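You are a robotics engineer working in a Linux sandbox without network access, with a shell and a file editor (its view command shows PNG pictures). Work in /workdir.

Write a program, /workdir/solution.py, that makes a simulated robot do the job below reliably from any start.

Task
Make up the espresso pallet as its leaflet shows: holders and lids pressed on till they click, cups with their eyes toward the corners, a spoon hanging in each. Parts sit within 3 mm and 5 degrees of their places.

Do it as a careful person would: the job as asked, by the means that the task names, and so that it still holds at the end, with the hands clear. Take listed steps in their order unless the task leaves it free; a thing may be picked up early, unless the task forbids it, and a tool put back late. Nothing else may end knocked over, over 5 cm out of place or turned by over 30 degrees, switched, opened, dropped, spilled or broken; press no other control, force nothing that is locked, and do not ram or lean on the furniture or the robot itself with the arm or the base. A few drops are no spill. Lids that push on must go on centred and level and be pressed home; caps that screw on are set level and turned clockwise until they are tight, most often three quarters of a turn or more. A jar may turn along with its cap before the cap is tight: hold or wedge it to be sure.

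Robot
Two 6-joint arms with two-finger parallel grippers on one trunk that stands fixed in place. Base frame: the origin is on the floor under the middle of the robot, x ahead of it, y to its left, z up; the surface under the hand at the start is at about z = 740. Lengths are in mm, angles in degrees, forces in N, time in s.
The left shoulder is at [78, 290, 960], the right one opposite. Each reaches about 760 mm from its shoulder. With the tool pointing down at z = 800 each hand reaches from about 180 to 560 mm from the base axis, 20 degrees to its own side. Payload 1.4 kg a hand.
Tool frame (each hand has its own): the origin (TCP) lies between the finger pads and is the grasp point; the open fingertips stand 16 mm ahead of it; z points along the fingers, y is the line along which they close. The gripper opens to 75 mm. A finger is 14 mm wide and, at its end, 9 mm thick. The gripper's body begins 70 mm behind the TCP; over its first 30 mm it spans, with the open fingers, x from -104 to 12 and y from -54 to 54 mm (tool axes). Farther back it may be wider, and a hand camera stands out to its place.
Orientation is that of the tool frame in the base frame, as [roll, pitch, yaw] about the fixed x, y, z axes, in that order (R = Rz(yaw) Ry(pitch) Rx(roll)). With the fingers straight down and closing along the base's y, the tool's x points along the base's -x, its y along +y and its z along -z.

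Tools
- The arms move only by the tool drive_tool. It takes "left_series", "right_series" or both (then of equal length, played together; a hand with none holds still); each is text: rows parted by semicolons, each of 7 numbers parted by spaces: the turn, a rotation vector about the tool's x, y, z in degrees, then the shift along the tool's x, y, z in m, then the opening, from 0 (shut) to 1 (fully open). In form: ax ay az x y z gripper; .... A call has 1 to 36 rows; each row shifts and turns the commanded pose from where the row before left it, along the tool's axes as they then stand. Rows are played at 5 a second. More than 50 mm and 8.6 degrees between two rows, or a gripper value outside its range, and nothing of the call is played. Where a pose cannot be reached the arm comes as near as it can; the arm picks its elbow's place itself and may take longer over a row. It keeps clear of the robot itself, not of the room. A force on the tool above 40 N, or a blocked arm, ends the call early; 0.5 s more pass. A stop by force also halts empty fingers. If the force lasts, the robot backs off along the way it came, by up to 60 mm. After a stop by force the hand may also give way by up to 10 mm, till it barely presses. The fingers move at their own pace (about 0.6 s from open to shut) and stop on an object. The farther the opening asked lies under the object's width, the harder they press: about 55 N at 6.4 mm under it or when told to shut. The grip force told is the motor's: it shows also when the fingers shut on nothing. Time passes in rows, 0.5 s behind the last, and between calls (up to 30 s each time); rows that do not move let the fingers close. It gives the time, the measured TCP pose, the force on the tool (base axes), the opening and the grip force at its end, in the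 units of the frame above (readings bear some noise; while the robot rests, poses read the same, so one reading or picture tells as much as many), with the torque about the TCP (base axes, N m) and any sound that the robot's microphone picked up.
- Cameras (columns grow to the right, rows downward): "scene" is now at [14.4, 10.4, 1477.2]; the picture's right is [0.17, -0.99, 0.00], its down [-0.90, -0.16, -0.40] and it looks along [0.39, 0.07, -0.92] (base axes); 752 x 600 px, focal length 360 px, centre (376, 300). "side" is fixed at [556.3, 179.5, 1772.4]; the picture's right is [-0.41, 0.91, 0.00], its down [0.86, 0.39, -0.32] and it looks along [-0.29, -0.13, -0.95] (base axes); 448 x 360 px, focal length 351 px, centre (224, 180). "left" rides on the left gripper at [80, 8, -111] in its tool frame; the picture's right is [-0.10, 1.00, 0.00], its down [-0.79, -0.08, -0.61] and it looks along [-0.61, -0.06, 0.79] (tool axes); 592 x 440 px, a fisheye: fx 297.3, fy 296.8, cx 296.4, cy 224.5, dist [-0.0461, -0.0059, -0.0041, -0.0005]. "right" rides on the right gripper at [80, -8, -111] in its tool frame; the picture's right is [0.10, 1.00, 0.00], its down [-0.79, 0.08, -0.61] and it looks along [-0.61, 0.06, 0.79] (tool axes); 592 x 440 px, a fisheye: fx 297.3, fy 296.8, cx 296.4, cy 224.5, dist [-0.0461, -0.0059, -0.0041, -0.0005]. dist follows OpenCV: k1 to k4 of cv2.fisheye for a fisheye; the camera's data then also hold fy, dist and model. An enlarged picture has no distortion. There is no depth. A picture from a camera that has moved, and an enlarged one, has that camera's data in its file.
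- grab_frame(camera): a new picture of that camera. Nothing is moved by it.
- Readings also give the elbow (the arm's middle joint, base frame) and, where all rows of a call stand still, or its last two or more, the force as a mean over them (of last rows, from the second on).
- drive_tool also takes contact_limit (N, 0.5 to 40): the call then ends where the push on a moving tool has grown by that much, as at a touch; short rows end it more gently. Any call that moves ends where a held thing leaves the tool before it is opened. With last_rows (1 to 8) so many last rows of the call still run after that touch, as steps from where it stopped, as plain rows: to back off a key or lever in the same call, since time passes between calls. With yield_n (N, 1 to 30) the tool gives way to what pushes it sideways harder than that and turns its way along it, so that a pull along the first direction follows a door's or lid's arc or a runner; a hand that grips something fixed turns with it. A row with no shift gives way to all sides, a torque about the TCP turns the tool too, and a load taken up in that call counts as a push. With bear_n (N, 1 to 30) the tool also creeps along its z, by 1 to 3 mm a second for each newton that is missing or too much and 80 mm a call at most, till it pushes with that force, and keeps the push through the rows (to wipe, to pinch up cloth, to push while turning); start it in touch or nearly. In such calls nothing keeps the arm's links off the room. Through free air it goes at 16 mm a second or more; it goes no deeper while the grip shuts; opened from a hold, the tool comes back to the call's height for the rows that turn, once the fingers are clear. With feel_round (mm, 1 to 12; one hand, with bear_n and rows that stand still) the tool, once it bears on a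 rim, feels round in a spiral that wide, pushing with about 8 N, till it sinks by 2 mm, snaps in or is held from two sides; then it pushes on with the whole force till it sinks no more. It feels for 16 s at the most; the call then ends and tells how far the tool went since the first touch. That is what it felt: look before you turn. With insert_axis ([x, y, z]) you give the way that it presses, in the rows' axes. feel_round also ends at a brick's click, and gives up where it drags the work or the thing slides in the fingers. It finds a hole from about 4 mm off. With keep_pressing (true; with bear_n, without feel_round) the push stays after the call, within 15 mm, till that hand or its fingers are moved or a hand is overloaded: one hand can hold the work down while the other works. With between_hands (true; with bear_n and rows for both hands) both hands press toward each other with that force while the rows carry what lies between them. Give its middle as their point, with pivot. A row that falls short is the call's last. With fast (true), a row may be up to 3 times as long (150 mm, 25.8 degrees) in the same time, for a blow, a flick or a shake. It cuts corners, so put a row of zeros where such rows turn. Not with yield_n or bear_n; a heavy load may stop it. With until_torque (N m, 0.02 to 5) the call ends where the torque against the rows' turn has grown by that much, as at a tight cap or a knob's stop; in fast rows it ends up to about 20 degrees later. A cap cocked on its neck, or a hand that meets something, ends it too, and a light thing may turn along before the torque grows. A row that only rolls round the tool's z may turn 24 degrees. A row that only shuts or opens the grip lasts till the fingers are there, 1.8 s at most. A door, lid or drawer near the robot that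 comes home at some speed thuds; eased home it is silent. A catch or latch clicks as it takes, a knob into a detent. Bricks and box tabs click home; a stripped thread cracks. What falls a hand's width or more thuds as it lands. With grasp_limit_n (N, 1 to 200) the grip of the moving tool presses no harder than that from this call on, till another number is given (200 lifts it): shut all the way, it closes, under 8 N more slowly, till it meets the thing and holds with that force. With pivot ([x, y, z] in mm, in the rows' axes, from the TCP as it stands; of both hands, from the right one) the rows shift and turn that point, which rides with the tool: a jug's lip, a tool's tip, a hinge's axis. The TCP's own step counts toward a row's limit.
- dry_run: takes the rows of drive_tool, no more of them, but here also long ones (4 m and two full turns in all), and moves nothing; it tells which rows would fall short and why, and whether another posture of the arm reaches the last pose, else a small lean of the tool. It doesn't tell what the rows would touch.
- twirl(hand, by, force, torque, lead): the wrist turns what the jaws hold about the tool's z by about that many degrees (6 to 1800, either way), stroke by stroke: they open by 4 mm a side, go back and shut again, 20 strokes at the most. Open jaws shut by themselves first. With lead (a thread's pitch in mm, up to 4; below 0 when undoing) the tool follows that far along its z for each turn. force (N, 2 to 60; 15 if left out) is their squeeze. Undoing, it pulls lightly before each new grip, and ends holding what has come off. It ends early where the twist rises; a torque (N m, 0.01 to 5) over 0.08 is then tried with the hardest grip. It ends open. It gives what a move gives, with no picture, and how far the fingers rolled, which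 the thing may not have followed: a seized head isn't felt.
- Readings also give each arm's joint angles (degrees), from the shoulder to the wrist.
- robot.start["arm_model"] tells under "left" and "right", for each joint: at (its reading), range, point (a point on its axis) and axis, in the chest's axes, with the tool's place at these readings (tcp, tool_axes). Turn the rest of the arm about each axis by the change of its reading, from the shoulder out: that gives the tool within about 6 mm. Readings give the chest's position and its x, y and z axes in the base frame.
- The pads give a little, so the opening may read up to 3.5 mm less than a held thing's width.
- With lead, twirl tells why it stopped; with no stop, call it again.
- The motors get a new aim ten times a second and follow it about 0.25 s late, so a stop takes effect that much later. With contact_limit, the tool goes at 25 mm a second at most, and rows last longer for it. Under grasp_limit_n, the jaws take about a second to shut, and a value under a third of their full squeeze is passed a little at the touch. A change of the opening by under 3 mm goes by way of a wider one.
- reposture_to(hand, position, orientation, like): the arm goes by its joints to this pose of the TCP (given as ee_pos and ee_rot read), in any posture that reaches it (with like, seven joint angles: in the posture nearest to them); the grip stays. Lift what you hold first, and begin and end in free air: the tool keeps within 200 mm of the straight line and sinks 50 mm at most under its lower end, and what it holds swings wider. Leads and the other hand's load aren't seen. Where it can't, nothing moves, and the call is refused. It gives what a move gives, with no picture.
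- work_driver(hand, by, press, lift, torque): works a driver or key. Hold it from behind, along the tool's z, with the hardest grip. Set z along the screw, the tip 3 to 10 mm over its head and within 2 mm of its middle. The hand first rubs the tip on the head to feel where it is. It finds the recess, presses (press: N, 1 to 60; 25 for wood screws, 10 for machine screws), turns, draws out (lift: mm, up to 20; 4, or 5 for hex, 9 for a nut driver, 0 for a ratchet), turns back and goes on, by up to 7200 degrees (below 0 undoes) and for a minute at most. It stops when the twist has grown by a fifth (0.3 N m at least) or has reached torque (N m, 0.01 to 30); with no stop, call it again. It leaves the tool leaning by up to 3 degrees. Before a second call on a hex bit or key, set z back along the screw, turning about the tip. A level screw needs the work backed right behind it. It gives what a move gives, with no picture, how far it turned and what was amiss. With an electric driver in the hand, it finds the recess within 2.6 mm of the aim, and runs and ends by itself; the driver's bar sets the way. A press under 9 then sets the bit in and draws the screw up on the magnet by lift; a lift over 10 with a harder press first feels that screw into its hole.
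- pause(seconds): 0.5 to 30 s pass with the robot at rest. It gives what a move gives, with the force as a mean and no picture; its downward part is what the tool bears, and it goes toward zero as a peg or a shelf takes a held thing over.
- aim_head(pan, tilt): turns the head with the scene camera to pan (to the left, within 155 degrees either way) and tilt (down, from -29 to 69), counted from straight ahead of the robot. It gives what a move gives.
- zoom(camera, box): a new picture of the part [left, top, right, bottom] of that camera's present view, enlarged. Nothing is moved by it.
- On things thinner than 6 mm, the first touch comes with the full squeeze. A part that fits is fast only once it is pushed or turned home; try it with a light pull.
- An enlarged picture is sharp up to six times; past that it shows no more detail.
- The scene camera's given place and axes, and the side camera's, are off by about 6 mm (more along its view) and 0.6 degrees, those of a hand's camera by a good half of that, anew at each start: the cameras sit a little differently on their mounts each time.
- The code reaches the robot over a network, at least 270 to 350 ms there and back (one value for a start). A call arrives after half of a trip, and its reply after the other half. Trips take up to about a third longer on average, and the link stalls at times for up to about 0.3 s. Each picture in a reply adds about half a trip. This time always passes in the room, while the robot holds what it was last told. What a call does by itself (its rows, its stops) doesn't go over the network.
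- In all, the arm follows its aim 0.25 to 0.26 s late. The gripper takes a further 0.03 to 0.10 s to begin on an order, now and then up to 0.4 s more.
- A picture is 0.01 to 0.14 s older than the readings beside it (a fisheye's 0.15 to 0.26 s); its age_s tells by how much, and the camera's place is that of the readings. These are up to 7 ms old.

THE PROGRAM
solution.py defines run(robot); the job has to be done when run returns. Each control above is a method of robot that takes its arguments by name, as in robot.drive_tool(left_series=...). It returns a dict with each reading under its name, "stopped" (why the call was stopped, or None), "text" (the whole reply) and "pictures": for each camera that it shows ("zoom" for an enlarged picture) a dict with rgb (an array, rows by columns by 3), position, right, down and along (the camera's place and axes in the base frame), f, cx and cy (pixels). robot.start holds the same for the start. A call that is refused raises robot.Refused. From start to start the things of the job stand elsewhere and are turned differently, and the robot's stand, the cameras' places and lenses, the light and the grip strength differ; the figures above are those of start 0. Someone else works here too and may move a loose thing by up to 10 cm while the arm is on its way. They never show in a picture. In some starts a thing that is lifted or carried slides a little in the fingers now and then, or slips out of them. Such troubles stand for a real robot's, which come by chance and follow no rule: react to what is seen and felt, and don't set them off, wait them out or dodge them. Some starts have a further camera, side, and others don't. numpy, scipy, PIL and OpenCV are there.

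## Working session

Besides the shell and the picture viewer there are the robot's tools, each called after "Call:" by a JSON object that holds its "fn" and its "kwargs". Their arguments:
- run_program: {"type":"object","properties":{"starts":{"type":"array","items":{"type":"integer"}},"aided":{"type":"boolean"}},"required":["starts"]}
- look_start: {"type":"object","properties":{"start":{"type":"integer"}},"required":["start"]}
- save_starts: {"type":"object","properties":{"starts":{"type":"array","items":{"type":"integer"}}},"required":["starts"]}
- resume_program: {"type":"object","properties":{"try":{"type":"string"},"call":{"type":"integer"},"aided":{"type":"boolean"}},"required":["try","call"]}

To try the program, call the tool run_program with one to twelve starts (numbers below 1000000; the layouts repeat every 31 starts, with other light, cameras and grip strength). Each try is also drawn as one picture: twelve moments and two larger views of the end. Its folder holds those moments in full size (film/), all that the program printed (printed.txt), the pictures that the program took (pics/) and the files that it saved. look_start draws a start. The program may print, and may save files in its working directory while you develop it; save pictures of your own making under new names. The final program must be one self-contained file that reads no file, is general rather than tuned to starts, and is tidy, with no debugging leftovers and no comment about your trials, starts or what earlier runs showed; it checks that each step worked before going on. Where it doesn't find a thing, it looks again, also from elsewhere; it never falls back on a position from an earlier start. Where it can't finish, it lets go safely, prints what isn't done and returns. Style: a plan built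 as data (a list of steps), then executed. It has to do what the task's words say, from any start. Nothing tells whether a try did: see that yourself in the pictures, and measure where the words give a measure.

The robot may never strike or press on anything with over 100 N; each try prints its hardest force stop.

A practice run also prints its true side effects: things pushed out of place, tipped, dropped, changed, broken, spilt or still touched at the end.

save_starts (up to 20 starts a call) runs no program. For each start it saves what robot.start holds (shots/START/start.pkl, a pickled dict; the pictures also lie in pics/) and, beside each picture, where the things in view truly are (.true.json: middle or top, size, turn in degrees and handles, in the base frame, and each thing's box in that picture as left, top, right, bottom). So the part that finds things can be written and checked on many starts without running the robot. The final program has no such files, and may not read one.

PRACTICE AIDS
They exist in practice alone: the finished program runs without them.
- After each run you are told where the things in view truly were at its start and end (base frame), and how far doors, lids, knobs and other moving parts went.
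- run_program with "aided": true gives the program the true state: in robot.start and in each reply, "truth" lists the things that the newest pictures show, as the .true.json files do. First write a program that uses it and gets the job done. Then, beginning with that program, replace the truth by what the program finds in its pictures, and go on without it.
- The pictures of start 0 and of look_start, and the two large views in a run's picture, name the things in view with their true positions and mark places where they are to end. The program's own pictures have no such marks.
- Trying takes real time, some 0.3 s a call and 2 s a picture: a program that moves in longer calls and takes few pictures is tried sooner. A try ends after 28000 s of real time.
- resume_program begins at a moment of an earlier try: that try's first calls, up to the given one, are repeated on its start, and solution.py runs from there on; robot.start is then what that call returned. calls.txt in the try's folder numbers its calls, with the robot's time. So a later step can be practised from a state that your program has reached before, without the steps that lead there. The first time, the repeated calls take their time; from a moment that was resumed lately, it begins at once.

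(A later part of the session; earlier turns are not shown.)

View /workdir/runs/019_start11/film.png

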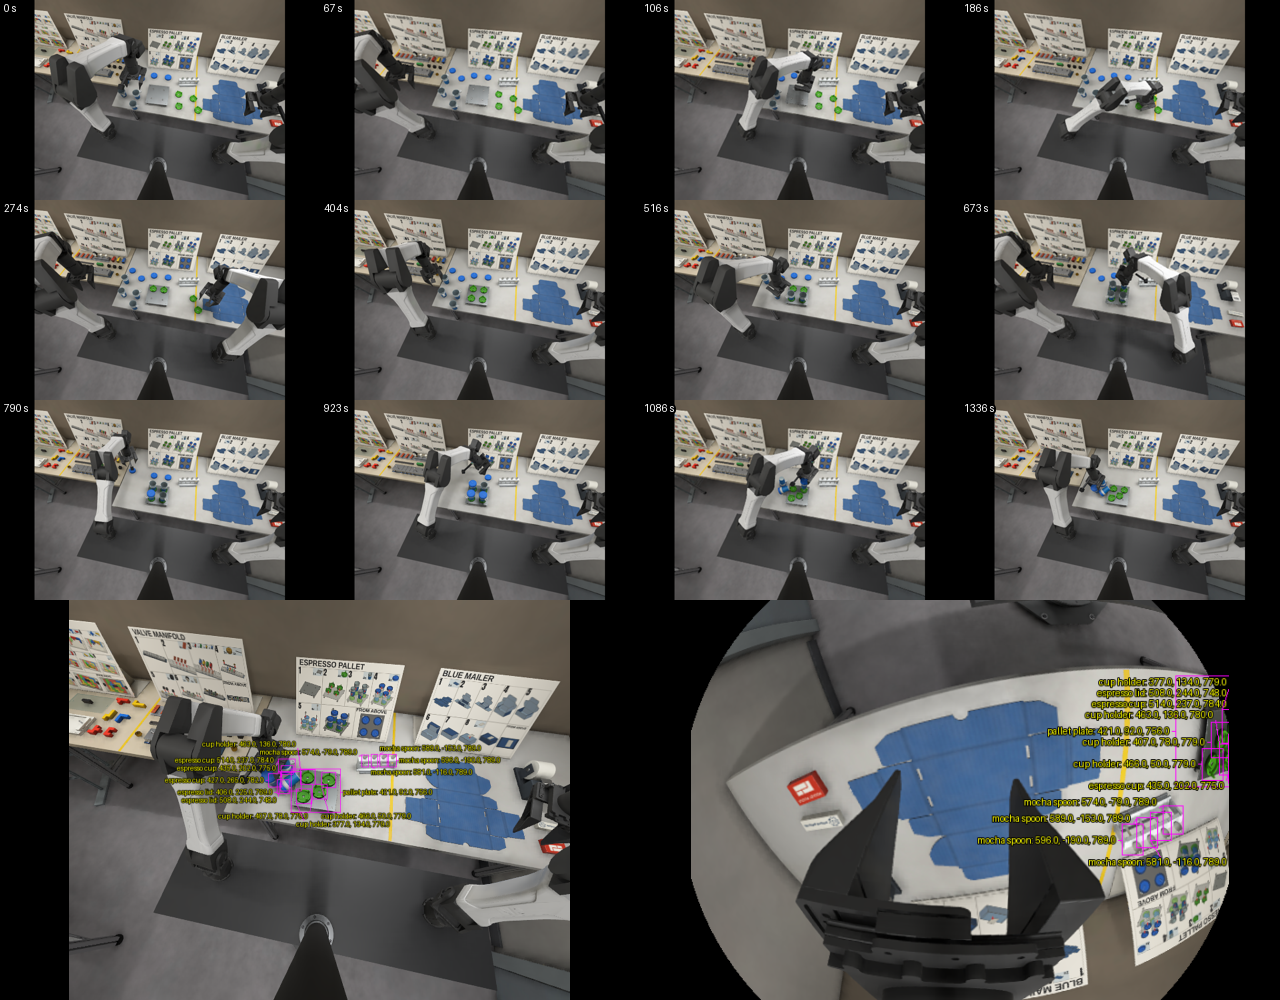

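```bash
cd /workdir; ls; ls runs | tail -8; wc -l src/*; cat src/a_geom.py src/b_vision.py src/c_parts.py
```

```text
dev
mosaic
pics
runs
shots
solution.py
src
start0
018_start0
018_start1
018_start3
018_start9
019_start11
019_start2
019_start31
019_start36
  112 src/a_geom.py
  306 src/b_vision.py
  164 src/c_parts.py
  308 src/d_arm.py
  104 src/e_find.py
  127 src/f_bench.py
  255 src/g_plan.py
  357 src/h_work.py
  251 src/i_run.py
 1984 total
"""Makes up the espresso pallet: holders, cups, lids and spoons, in the leaflet's order.

Parts are found by fitting their outlines to the pictures. Every grasp and every placing is
aimed with the hand's own camera from close by, and is checked before the next step begins.
Lengths are in mm, angles in degrees, poses are 4 x 4 matrices in the base frame.
"""
import functools
import itertools
import math
import re
from dataclasses import dataclass, field, replace

import cv2
import numpy as np
from scipy.optimize import least_squares
from scipy.spatial import ConvexHull
from scipy.spatial.distance import cdist

cv2.setNumThreads(1)
inv = np.linalg.inv
norm = np.linalg.norm
SAME = np.eye(4)


class Trouble(Exception):
    """A step did not work as it should."""


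# ---------------------------------------------------------------- poses

def shift(x=0.0, y=0.0, z=0.0):
    pose = SAME.copy()
    pose[:3, 3] = x, y, z
    return pose


def turn(axis, degrees):
    """A turn about the x (0), y (1) or z (2) axis."""
    c, s = math.cos(math.radians(degrees)), math.sin(math.radians(degrees))
    i, j = (axis + 1) % 3, (axis + 2) % 3
    pose = SAME.copy()
    pose[i, i], pose[i, j], pose[j, i], pose[j, j] = c, -s, s, c
    return pose


def standing(x, y, z, yaw=0.0):
    return shift(x, y, z) @ turn(2, yaw)


def from_twist(twist):
    """The pose made of a shift and a rotation vector."""
    pose = shift(*twist[:3])
    pose[:3, :3] = cv2.Rodrigues(np.radians(np.array(twist[3:6], float)))[0]
    return pose


def to_twist(pose):
    r = pose[:3, :3]
    sines = np.array([r[2, 1] - r[1, 2], r[0, 2] - r[2, 0], r[1, 0] - r[0, 1]]) / 2
    angle = math.atan2(norm(sines), (np.trace(r) - 1) / 2)
    vector = cv2.Rodrigues(r.copy())[0].ravel() if angle > 3 else sines / np.sinc(angle / math.pi)
    return np.r_[pose[:3, 3], np.degrees(vector)]


def between(a, b, share):
    pose = a @ from_twist(to_twist(inv(a) @ b) * share)
    pose[:3, 3] = a[:3, 3] + share * (b[:3, 3] - a[:3, 3])
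    return pose


def apply(pose, points):
    return np.asarray(points, float) @ pose[:3, :3].T + pose[:3, 3]


def unit(vectors):
    return vectors / (norm(vectors, axis=-1, keepdims=True) + 1e-12)


def square_to(direction):
    """Two axes at right angles to the direction and to each other."""
    return np.linalg.svd(direction[None])[2][1:]


def wrap(angle, period=360.0):
    return (angle + period / 2) % period - period / 2


def bearing(vector):
    return math.degrees(math.atan2(vector[1], vector[0]))


def yaw_of(pose):
    return bearing(pose[:3, 0])


def tilt_of(pose):
    return math.degrees(math.acos(np.clip(pose[2, 2], -1, 1)))


def apart(a, b):
    """The level distance between two poses."""
    return norm(a[:2, 3] - b[:2, 3])


def raised(pose, height):
    return shift(z=height) @ pose


def levelled(pose, height):
    return standing(*pose[:2, 3], height, yaw_of(pose))


# ---------------------------------------------------------------- pictures and outline fitting

class Solid:
    """A convex piece of a thing, or a flat mark on it.

    `cue` tells how its outline shows (see Picture.contrast); None gives no outline.
    Pieces of one `blend` run into each other unseen. `step` spaces the outline's samples.
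    """

    def __init__(self, points, cue=None, blend=None, step=2.0, flat=False):
        self.points = np.asarray(points, float)
        self.cue, self.blend, self.step = cue, blend, step
        self.middle = self.points.mean(0)
        self.radius = norm(self.points - self.middle, axis=1).max()
        self.planes = None
        if not flat:
            planes = ConvexHull(self.points[::1 + len(self.points) // 130 * 2]).equations
            self.planes = planes[np.unique(planes.round(2), axis=0, return_index=True)[1]]

    def outline(self, eye):
        """Points along the outline seen from `eye`, and the outline's direction at each."""
        view = unit(self.middle - eye)
        rays = self.points - eye
        flat = rays @ square_to(view).T * norm(self.middle - eye)
        flat /= np.maximum(rays @ view, 1.0)[:, None]
        ring = cv2.convexHull(flat.astype(np.float32), returnPoints=False).ravel()
        ring = np.r_[ring, ring[0]]
        run = np.r_[0, np.cumsum(norm(np.diff(flat[ring], axis=0), axis=1))]
        count = max(6, int(run[-1] / self.step))
        at = (np.arange(count) + 0.5) * run[-1] / count
        k = np.clip(np.searchsorted(run, at) - 1, 0, len(ring) - 2)
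        sides = self.points[ring[k + 1]] - self.points[ring[k]]
        share = (at - run[k]) / (run[k + 1] - run[k] + 1e-9)
        return self.points[ring[k]] + sides * share[:, None], unit(sides)

    def crossing(self, eye, points, margin):
        """How far toward each point (1 = at it) the ray from `eye` enters; inf for a miss."""
        rays, middle = points - eye, self.middle - eye
        entry = np.full(len(points), np.inf)
        near = middle @ middle - (unit(rays) @ middle) ** 2 < (self.radius + margin + 1) ** 2
        if near.any():
            slope = rays[near] @ self.planes[:, :3].T + 1e-12
            t = (margin - self.planes[:, 3] - self.planes[:, :3] @ eye) / slope
            first, last = np.where(slope < 0, t, 0).max(1), np.where(slope > 0, t, np.inf).min(1)
            entry[near] = np.where(first < last, first, np.inf)
        return entry

    def distance(self, points):
        return (points @ self.planes[:, :3].T + self.planes[:, 3]).max(1)


def lathe(profile, x=0.0, y=0.0, count=61):
    """Points on a round body; the profile lists (radius, height)."""
    angles = np.arange(count) * 2 * math.pi / count
    return np.vstack([np.c_[x + r * np.cos(angles), y + r * np.sin(angles), np.full(count, z)]
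                      for r, z in profile])


def box(xs, ys, zs):
    return np.array(list(itertools.product(xs, ys, zs)), float)


def placed(solids, pose=np.eye(4)):
    return [(solid, pose) for solid in solids]


def balls_round(model):
    """The pieces' middles and radii."""
    return (np.array([at[:3, :3] @ solid.middle + at[:3, 3] for solid, at in model]),
            np.array([solid.radius for solid, _ in model]))


def sample(image, pixels):
    return cv2.remap(image, np.ascontiguousarray(pixels, np.float32), None, cv2.INTER_LINEAR,
                     borderMode=cv2.BORDER_REPLICATE)


def silent(model):
    """The pieces as things in the way, with no outline of their own."""
    return [(Solid(solid.points), at) for solid, at in model if solid.planes is not None]


CUES = ('green', 'blue', 'dark', 'light', 'pale', 'any')
SUM = np.ones(3, np.float32)


@dataclass
class Fit:
    """A pose found in a picture. `score` is the share of the outline in view that matched."""
    pose: np.ndarray
    score: float = 0.0
    matched: int = 0
    spread: np.ndarray = field(default_factory=lambda: np.full(6, np.inf))

    def confirms(self, expected):
        """Whether the thing is there; a long outline just where it was expected may match less well."""
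        least = 0.36 if self.matched > 90 and apart(self.pose, expected) < 7 else 0.5
        return self.score > least and self.matched >= 16


class Picture:
    """A picture with its lens; `pose` is where the camera is taken to be."""

    def __init__(self, data):
        self.image = cv2.GaussianBlur(np.asarray(data['rgb'], np.float32), (0, 0), 0.7)
        self.grains, self.blanked = {}, False
        self.size = np.array(self.image.shape[1::-1])
        self.focal = np.array([data['f'], data.get('fy', data['f'])])
        self.centre = np.array([data['cx'], data['cy']]) - 0.5
        self.dist = data['dist'] if data.get('model') == 'fisheye' else None
        u, _, v = np.linalg.svd(np.array([data['right'], data['down'], data['along']], float).T)
        self.pose = shift(*data['position'])
        self.pose[:3, :3] = u @ v

    def bent(self, angle):
        return 1 + sum(k * angle ** (2 * i + 2) for i, k in enumerate(self.dist))

    def project(self, points):
        local = apply(inv(self.pose), points)
        if self.dist is None:
            scale = 1 / np.maximum(local[..., 2], 1e-3)
        else:
            radius = norm(local[..., :2], axis=-1) + 1e-9
            angle = np.minimum(np.arctan2(radius, local[..., 2]), 1.4)
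            scale = angle * self.bent(angle) / radius
        return local[..., :2] * scale[..., None] * self.focal + self.centre

    def on_level(self, pixels, z):
        """Where the pixels' rays meet the level plane at height z."""
        flat = (np.asarray(pixels, float) - self.centre) / self.focal
        if self.dist is not None:
            angle = radius = norm(flat, axis=-1, keepdims=True) + 1e-9
            for _ in range(8):
                angle = radius / self.bent(angle)
            flat = flat * np.tan(angle) / radius
        rays = np.concatenate([flat, np.ones_like(flat[..., :1])], -1) @ self.pose[:3, :3].T
        return self.pose[:3, 3] + rays * (z - self.pose[2, 3]) / np.minimum(rays[..., 2:], -1e-3)

    def shows(self, pixels, margin=3):
        u, v = np.moveaxis(abs(pixels - self.size / 2), -1, 0)
        inside = (u < self.size[0] / 2 - margin) & (v < self.size[1] / 2 - margin)
        if self.dist is not None:
            inside &= norm(pixels - self.centre, axis=-1) < 0.96 * self.focal[0]
        return inside

    def scale_at(self, point):
        """Pixels to the mm."""
        return self.focal[0] / norm(point - self.pose[:3, 3])

    @staticmethod
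    def green(colours):
        r, g, b = np.moveaxis(colours, -1, 0)
        return (g - np.maximum(r, b)) / (g + 15)

    @staticmethod
    def blue(colours):
        return (colours[..., 2] - colours[..., 0]) / (colours[..., 2] + 15)

    @staticmethod
    def unshaded(colours):
        """The colours of a blue thing, as if it were evenly lit."""
        return colours * 400 / (colours[..., 2:] + 1)

    def contrast(self, inner, outer, cues):
        """From 0 to 1: how well the colours on an outline's two sides suit its cue."""
        inside, outside = inner @ SUM, outer @ SUM
        light = (inside - outside) / (np.maximum(inside, outside) + 45)
        green = self.green(inner) - self.green(outer)
        blue = self.blue(inner) - self.blue(outer)
        pale = self.unshaded(inner)[..., 0] - self.unshaded(outer)[..., 0]
        either = np.maximum(abs(light) / 0.1, abs(blue) / 0.25)
        return np.choose(cues, [green / 0.2, blue / 0.3, -light / 0.2, light / 0.1, pale / 14,
                                either]).clip(0, 1)

    def outline(self, model, pose, hiders=()):
        """The model's outline in view, in its own frame: points, directions, insides, cues."""
        eye = apply(inv(pose), self.pose[:3, 3])
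        parts = []
        for index, (solid, at) in enumerate(model):
            if solid.cue:
                points, along = solid.outline(apply(inv(at), eye))
                same = [*apply(at, solid.middle), CUES.index(solid.cue), index]
                parts.append(np.c_[apply(at, points), along @ at[:3, :3].T, [same] * len(points)])
        rows = np.vstack(parts)
        rows = rows[self.shows(self.project(apply(pose, rows[:, :3])))]
        points, owners = rows[:, :3], rows[:, 10].astype(int)
        seen = np.ones(len(rows), bool)
        front = 1 - 1 / norm(points - eye, axis=1)
        names = np.array([solid.blend for solid, _ in model], object)[owners]
        flat = np.array([solid.planes is None for solid, _ in model])[owners]
        for index, (solid, at) in enumerate(model):
            if solid.planes is not None:
                entry = solid.crossing(apply(inv(at), eye), apply(inv(at), points), -0.15)
                blends = (names == solid.blend) & (solid.blend is not None)
                seen &= (owners == index) | (blends & flat) | ~(entry < np.where(blends, np.inf, front))
        for solid, at in self.in_front(hiders, apply(pose, points)):
            if solid.planes is not None:
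                local = inv(at) @ pose
                seen &= solid.crossing(apply(local, eye), apply(local, points), 1.5) > 1
        return points[seen], rows[seen, 3:6], rows[seen, 6:9], rows[seen, 9].astype(int)

    def in_front(self, hiders, points):
        """Those of the hiders that come near a line of sight to the points."""
        if not hiders:
            return []
        middles, radii = balls_round(hiders)
        middles -= self.pose[:3, 3]
        beside = np.sum(middles ** 2, 1) - (unit(points - self.pose[:3, 3]) @ middles.T) ** 2
        return itertools.compress(hiders, (beside < (radii + 3) ** 2).any(0))

    def normals(self, pose, points, along, insides):
        """The outline's pixels and its outward normals there."""
        pixels = self.project(apply(pose, points))
        normals = unit(self.project(apply(pose, points + 0.2 * along)) - pixels)[:, ::-1] * [1, -1]
        outward = np.sum(normals * (pixels - self.project(apply(pose, insides))), 1)
        return pixels, normals * np.where(outward < 0, -1, 1)[:, None]

    def blank(self, solid):
        """Wipes out a thing that stands in front of the camera, so that its edges do not count."""
        mask = np.zeros(self.image.shape[:2], np.uint8)
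        cv2.fillConvexPoly(mask, cv2.convexHull(self.project(solid.points).astype(np.int32)), 1)
        self.blanked = cv2.dilate(mask, np.ones((9, 9))) > 0

    def grain(self, blur):
        """The edges' direction at each pixel, as cosine and sine of twice its angle."""
        if blur not in self.grains:
            level = np.log(self.image + 15)
            gx, gy = (cv2.Sobel(level, -1, i, 1 - i) / 8 for i in (1, 0))
            sums = np.dstack([(gx * gx - gy * gy) @ SUM, 2 * gx * gy @ SUM, (gx * gx + gy * gy) @ SUM])
            sums[self.blanked] = 0
            sums = cv2.GaussianBlur(sums, (0, 0), blur)
            self.grains[blur] = sums[..., :2] / (sums[..., 2:] + 0.0001 / blur)
        return self.grains[blur]

    def scan(self, model, pose, offsets, hiders=(), gap=1.5, samples=110):
        """How well the outline fits with the model shifted by each offset (base axes)."""
        points, along, insides, cues = self.outline(model, pose, hiders)
        if len(points) < 8:
            return np.zeros(len(offsets))
        keep = np.unique(np.linspace(0, len(points) - 1, samples).astype(int))
        normals = self.normals(pose, points[keep], along[keep], insides[keep])[1]
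        plain = cues[keep] == CUES.index('any')
        x, y = normals[plain].T
        scores = np.zeros(len(offsets))
        for i in range(0, len(offsets), 500):
            pixels = self.project(apply(pose, points[keep]) + offsets[i:i + 500, None])
            fits = np.zeros(pixels.shape[:2])
            if plain.any():
                grain = sample(self.grain(round(gap * 1.5) / 2), pixels[:, plain])
                fits[:, plain] = grain[..., 0] * (x * x - y * y) + grain[..., 1] * 2 * x * y
            if not plain.all():
                sides = [sample(self.image, (pixels + k * normals)[:, ~plain]) for k in (-gap, gap)]
                fits[:, ~plain] = self.contrast(*sides, cues[keep][~plain])
            scores[i:i + 500] = (fits * self.shows(pixels)).mean(1)
        return scores * len(points) / (len(points) + 8)

    def edges(self, pixels, normals, cues, reach):
        """Along each normal: how far off the best edge lies, and how clear it is."""
        steps = np.arange(-round(2 * reach) - 5, round(2 * reach) + 6) / 2
        colours = sample(self.image, pixels[:, None] + normals[:, None] * steps[:, None])
        pale = cues == CUES.index('pale')
        colours[pale] = self.unshaded(colours[pale])
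        slope = norm(colours[:, 2:] - colours[:, :-2], axis=-1)[:, 2:-2]
        middle = slope[:, 1:-1]
        suits = self.contrast(colours[:, :-8], colours[:, 8:], cues[:, None])
        peaks = (middle >= slope[:, :-2]) & (middle >= slope[:, 2:])
        clear = peaks * suits * middle / (middle + 8)
        best = np.argmax(clear / (1 + 0.6 * (steps[4:-4] / reach) ** 2), 1)
        rows = np.arange(len(best))
        a, b, c = (slope[rows, best + i] for i in range(3))
        return steps[4:-4][best] + (0.25 * (a - c) / (a - 2 * b + c - 1e-6)).clip(-0.3, 0.3), \
            clear[rows, best]

    def fit(self, model, guess, doubt, hiders=(), reach=4.0, frame=None):
        """The pose near `guess` at which the model's outline lies on the picture's edges.

        `doubt` gives the guess's uncertainty along and about the axes of `frame`.
        """
        frame = shift(*guess[:3, 3]) if frame is None else frame
        twist, prior = np.zeros(6), np.diag(1 / np.square(np.array(doubt, float)))
        scale, local = self.scale_at(frame[:3, 3]), inv(frame) @ guess

        def pose_at(t):
            return frame @ from_twist(t) @ local

        last = max(2.5, 0.9 * scale)
        for width in np.geomspace(max(reach * scale, last), last, 4):
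            pose = pose_at(twist)
            points, along, insides, cues = self.outline(model, pose, hiders)
            if len(points) < 12:
                return Fit(guess)
            pixels, normals = self.normals(pose, points, along, insides)
            gaps, clear = self.edges(pixels, normals, cues, width)
            slopes = np.stack([np.sum((self.project(apply(pose_at(twist + d), points)) - pixels)
                                      * normals, 1) / 0.01 for d in np.eye(6) * 0.01], 1)
            step = np.zeros(6)
            for soft in np.geomspace(width, width / 3.5, 6):
                weights = clear * (clear > 0.15) / (1 + ((gaps - slopes @ step) / soft) ** 2) ** 2
                weight = slopes.T * weights @ slopes / (2 * soft) ** 2
                pull = slopes.T * weights @ gaps / (2 * soft) ** 2
                step = np.linalg.solve(weight + prior, pull - prior @ twist)
            twist = twist + step
        good = (clear > 0.15) & (abs(gaps - slopes @ step) < last / 2)
        return Fit(pose_at(twist), good.mean(), good.sum(), np.sqrt(np.diag(inv(weight + prior))))


# ---------------------------------------------------------------- the parts' shapes
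# A part's frame lies in the middle of its underside, x toward its eye or tab. A spoon's
# lies in the middle of its bowl, x across the bowl's flat. The plate's lies on its top.

TABLE = 740.0
PLATE_TOP = TABLE + 27.0
STUD = 43.0                         # from the plate's middle lines
HOLDER_FLOOR = 5.0
LID_SEAT = 67.5                     # a lid's lower edge over the cup's foot
EYE = shift(37.1, 0, 64.1)          # the mouth of the slot, in the cup's frame
HANG = 13.3                         # a hanging bowl's middle over the slot's mouth
SPOON_TIP = 66.9                    # under the bowl's middle
RACK_SLOTS = [shift(0, y, 62.0 + HANG) for y in (-57, -19, 19, 57)]
SIGNS = list(itertools.product((1, -1), repeat=2))
CORNERS = [standing(i * STUD, j * STUD, 0, bearing([i, j])) for i, j in SIGNS]     # x toward the corner

HOLDER_RING = placed([Solid(lathe([(28, 0), (28, 11.4)]), 'green', 'holder')])
HOLDER_LINES = placed([Solid(lathe([(22.55, 11.7)]), 'any', 'holder', flat=True),
                       Solid(lathe([(5.4, HOLDER_FLOOR - 0.4)]), 'any', 'holder', 1, flat=True)])
PRONG = Solid(np.r_[box((22.6, 28), (-2.85, 2.85), (11.3,)), box((22.2,), (-2.85, 2.85), (19.8,)),
                    box((24.6, 26.7), (-2.85, 2.85), (24.7,))], 'green', 'holder', 1.5)
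PRONGS = [(PRONG, turn(2, 90 * k)) for k in range(4)]

CUP_BODY = placed([
    Solid(lathe([(19.9, 2), (24.05, 51.9)]), 'blue'),
    Solid(lathe([(24.8, 51.9), (25.8, 64.1)]), 'any', step=3),
    Solid(lathe([(24.85, 64.1), (26, 77.7), (25.7, 78)]), 'any', step=3),
    Solid(lathe([(24.25, 78.1)]), 'dark', flat=True)])
EYE_PLAN = np.r_[box((26.5, 41.3), (-7.9, 7.9), (0,)), box((42.3,), (-6.9, 6.9), (0,))]
CUP_EYE = placed([
    Solid(np.r_[box((22,), (-7.9, 7.9), (51.9, 64.1)), EYE_PLAN + [0, 0, 51.9], EYE_PLAN + [0, 0, 64.1]],
          'any', step=1.2),
    Solid(EYE_PLAN + [0, 0, 64.15], 'any', step=1.2, flat=True),
    Solid(box((34.75, 39.45), (-4.4, 4.4), (64.2,)), 'dark', step=0.8, flat=True)])

LID_BODY = placed([Solid(lathe([(29.45, 0), (29.5, 11), (27.8, 12.9)]), 'blue', 'lid'),
                   Solid(lathe([(26, 11), (26, 14.7)]), 'blue', 'lid')])
LID_TAB = placed([Solid(np.vstack([lathe([(r, 15.9)], x, y * side, 16) for side in (1, -1)
                                   for r, x, y in ((2.4, -1.55, 2.6), (4.6, 16.35, 0.4))]),
                        'pale', step=0.8, flat=True)])

BOWL = Solid(np.vstack([lathe([(math.cos(a), math.sin(a))], count=16)
                        for a in np.linspace(-1.45, 1.45, 19)]) * [2.5, 9.8, 15.1],
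             'any', 'spoon', 1.2)
SHANK, SHANK_END = (
    Solid(np.vstack([box((-0.8, 0.8), (-w, w), (z,)) for w, z in profile]), 'any', 'spoon', step)
    for step, profile in ((1.2, ((1.7, -14), (3.1, -50), (3.2, -57), (2.75, -62.4), (1.3, -66))),
                          (0.3, ((1.9, -64), (0.9, -SPOON_TIP)))))

RACK_FRAME = placed([
    Solid(box((-10.3, 10.3), (-76, 76), (50.2, 62)), 'any', step=5),
    Solid(box((-17.9, 17.9), (-81.9, 81.9), (0, 5.5)), 'any', step=5),
    Solid(box((-31.6, 31.6), (-69.8, 69.8), (-0.5, 4.2)), 'dark', step=5),
    *(Solid(box((-11.6, 11.6), (76.2 * s, 81.9 * s), (5.5, 62)), 'any', step=5) for s in (1, -1))])

PLATE_SHEET = placed([Solid(box((-84.6, 84.6), (-84.6, 84.6), (-0.5, 0)), 'any', step=4)])
STUD_HEAD = Solid(lathe([(5, 0), (5, 3), (3.8, 4)], count=24), 'any', step=1.5)
SCREW_HEAD = Solid(lathe([(3.2, 0), (3, 1.6)], count=16), 'any', step=2)
PLATE_HEADS = [(head, shift(i * at, j * at)) for i, j in SIGNS
               for head, at in ((STUD_HEAD, STUD), (SCREW_HEAD, 72))]


LEAFLET_SHEET = [(Solid(box((0, 2), (-214, 214), (0, 304)), 'light', step=10), turn(1, 30))]
LEAFLET_STAND = placed([Solid(np.r_[box((-8, 170), (-222, 222), (0,)),
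                                    box((146, 170), (-222, 222), (268,))])])
BOARD_EDGE = np.array([150.0, 860.0])                       # x and z; the board carries the arms
BOARD = placed([Solid(box((-80, BOARD_EDGE[0] + 6), (-450, 450), (790, BOARD_EDGE[1])))])


@dataclass(eq=False)
class Kind:
    """What parts of one sort have in common."""
    name: str
    body: list                      # the pieces that show where it is
    marks: list                     # the pieces that show how it is turned
    bulk: list                      # plain shapes round it, to keep clear of
    period: float                   # the turn after which it looks the same
    middle: float                   # the height of its middle
    radius: float                   # of a ball round that middle
    count: int = 4
    foot: float = TABLE             # the height of its frame when it stands on the table
    width: float = 0.0              # across the grip
    tips: float = 0.0               # how far down the fingertips go to grip it
    rough: list = None              # the pieces to search the bench for, if not the body
    lines: list = ()                # more of its edges, for the last touch to a fit

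    def __post_init__(self):
        self.rough = self.rough or self.body
        self.whole = self.body + self.marks + list(self.lines)
        self.marks_alone = silent(self.body) + self.marks
        self.skin = np.vstack([apply(at, solid.points[::1 + len(solid.points) // 70])
                               for solid, at in self.bulk])


HOLDER = Kind('holder', HOLDER_RING, PRONGS, placed([Solid(lathe([(28.5, 0), (28.5, 25)], count=20))]),
              period=90, middle=10, radius=33, width=56, tips=3.7, lines=HOLDER_LINES)
CUP = Kind('cup', CUP_BODY, CUP_EYE,
           placed([Solid(lathe([(20, 0), (26, 60), (26, 78)], count=20)), CUP_EYE[0][0]]),
           period=360, middle=45, radius=50, width=51, tips=57)
LID = Kind('lid', LID_BODY, LID_TAB,
           placed([Solid(lathe([(29.6, 0), (29.6, 11), (26, 14.8), (21, 16)], count=24))]),
           period=360, middle=8, radius=31, width=59, tips=4)
SPOON = Kind('spoon', placed([BOWL, SHANK, SHANK_END]), [], placed([BOWL, SHANK]), period=180, middle=-26,
             radius=43, width=19, tips=-5.5, rough=placed([Solid(BOWL.points, 'dark', step=4)]))
RACK = Kind('rack', RACK_FRAME, [], RACK_FRAME, period=180, middle=45, radius=95, count=1,
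            rough=RACK_FRAME[:3])
PLATE = Kind('plate', PLATE_SHEET + PLATE_HEADS, [],
             placed([Solid(box(*[np.linspace(-85, 85, 5)] * 2, (-27, -2)))]) + PLATE_HEADS[::2],
             period=90, middle=0, radius=120, count=1, foot=PLATE_TOP, rough=PLATE_SHEET)
LEAFLET = Kind('leaflet', LEAFLET_SHEET, [], LEAFLET_STAND, period=360, middle=130, radius=300, count=1)


class Part:
    """A thing on the bench. It moves with its `base`, a part or an arm, if it has one."""

    def __init__(self, kind, offset=SAME, base=None):
        self.kind, self.offset, self.base = kind, offset, base
        self.seat = offset              # where it was meant to sit on its base
        self.lost = base is None        # its place is not known
        self.fast = False               # it has snapped on its base
        self.handled = False            # a hand has moved it
        self.marks_seen = False         # its last sighting showed how it is turned
        self.wanted = False             # it is where it belongs

    def rest(self, pose, base):
        self.base, self.lost = base, False
        self.offset = pose if base is None else inv(base.pose) @ pose

    @property
    def pose(self):
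        return self.offset if self.base is None else self.base.pose @ self.offset

    @pose.setter
    def pose(self, pose):
        self.rest(pose, self.base)

    @property
    def root(self):
        return self.base.root if isinstance(self.base, Part) else self

    @property
    def middle(self):
        return apply(self.pose, [0, 0, self.kind.middle])


def moved(model, pose):
    return [(solid, pose @ at) for solid, at in model]


def bulk_of(parts):
    return [piece for part in parts for piece in moved(part.kind.bulk, part.pose)]


def gaps(points, solids, enough=30.0):
    """How far each point is from the nearest of the solids, up to `enough`."""
    least = np.full(len(points), enough)
    middles, radii = balls_round(solids)
    nears = cdist(middles, points) < radii[:, None] + enough
    for i in np.flatnonzero(nears.any(1)):
        (solid, at), near = solids[i], nears[i]
        least[near] = np.minimum(least[near], solid.distance((points[near] - at[:3, 3]) @ at[:3, :3]))
    return least
```

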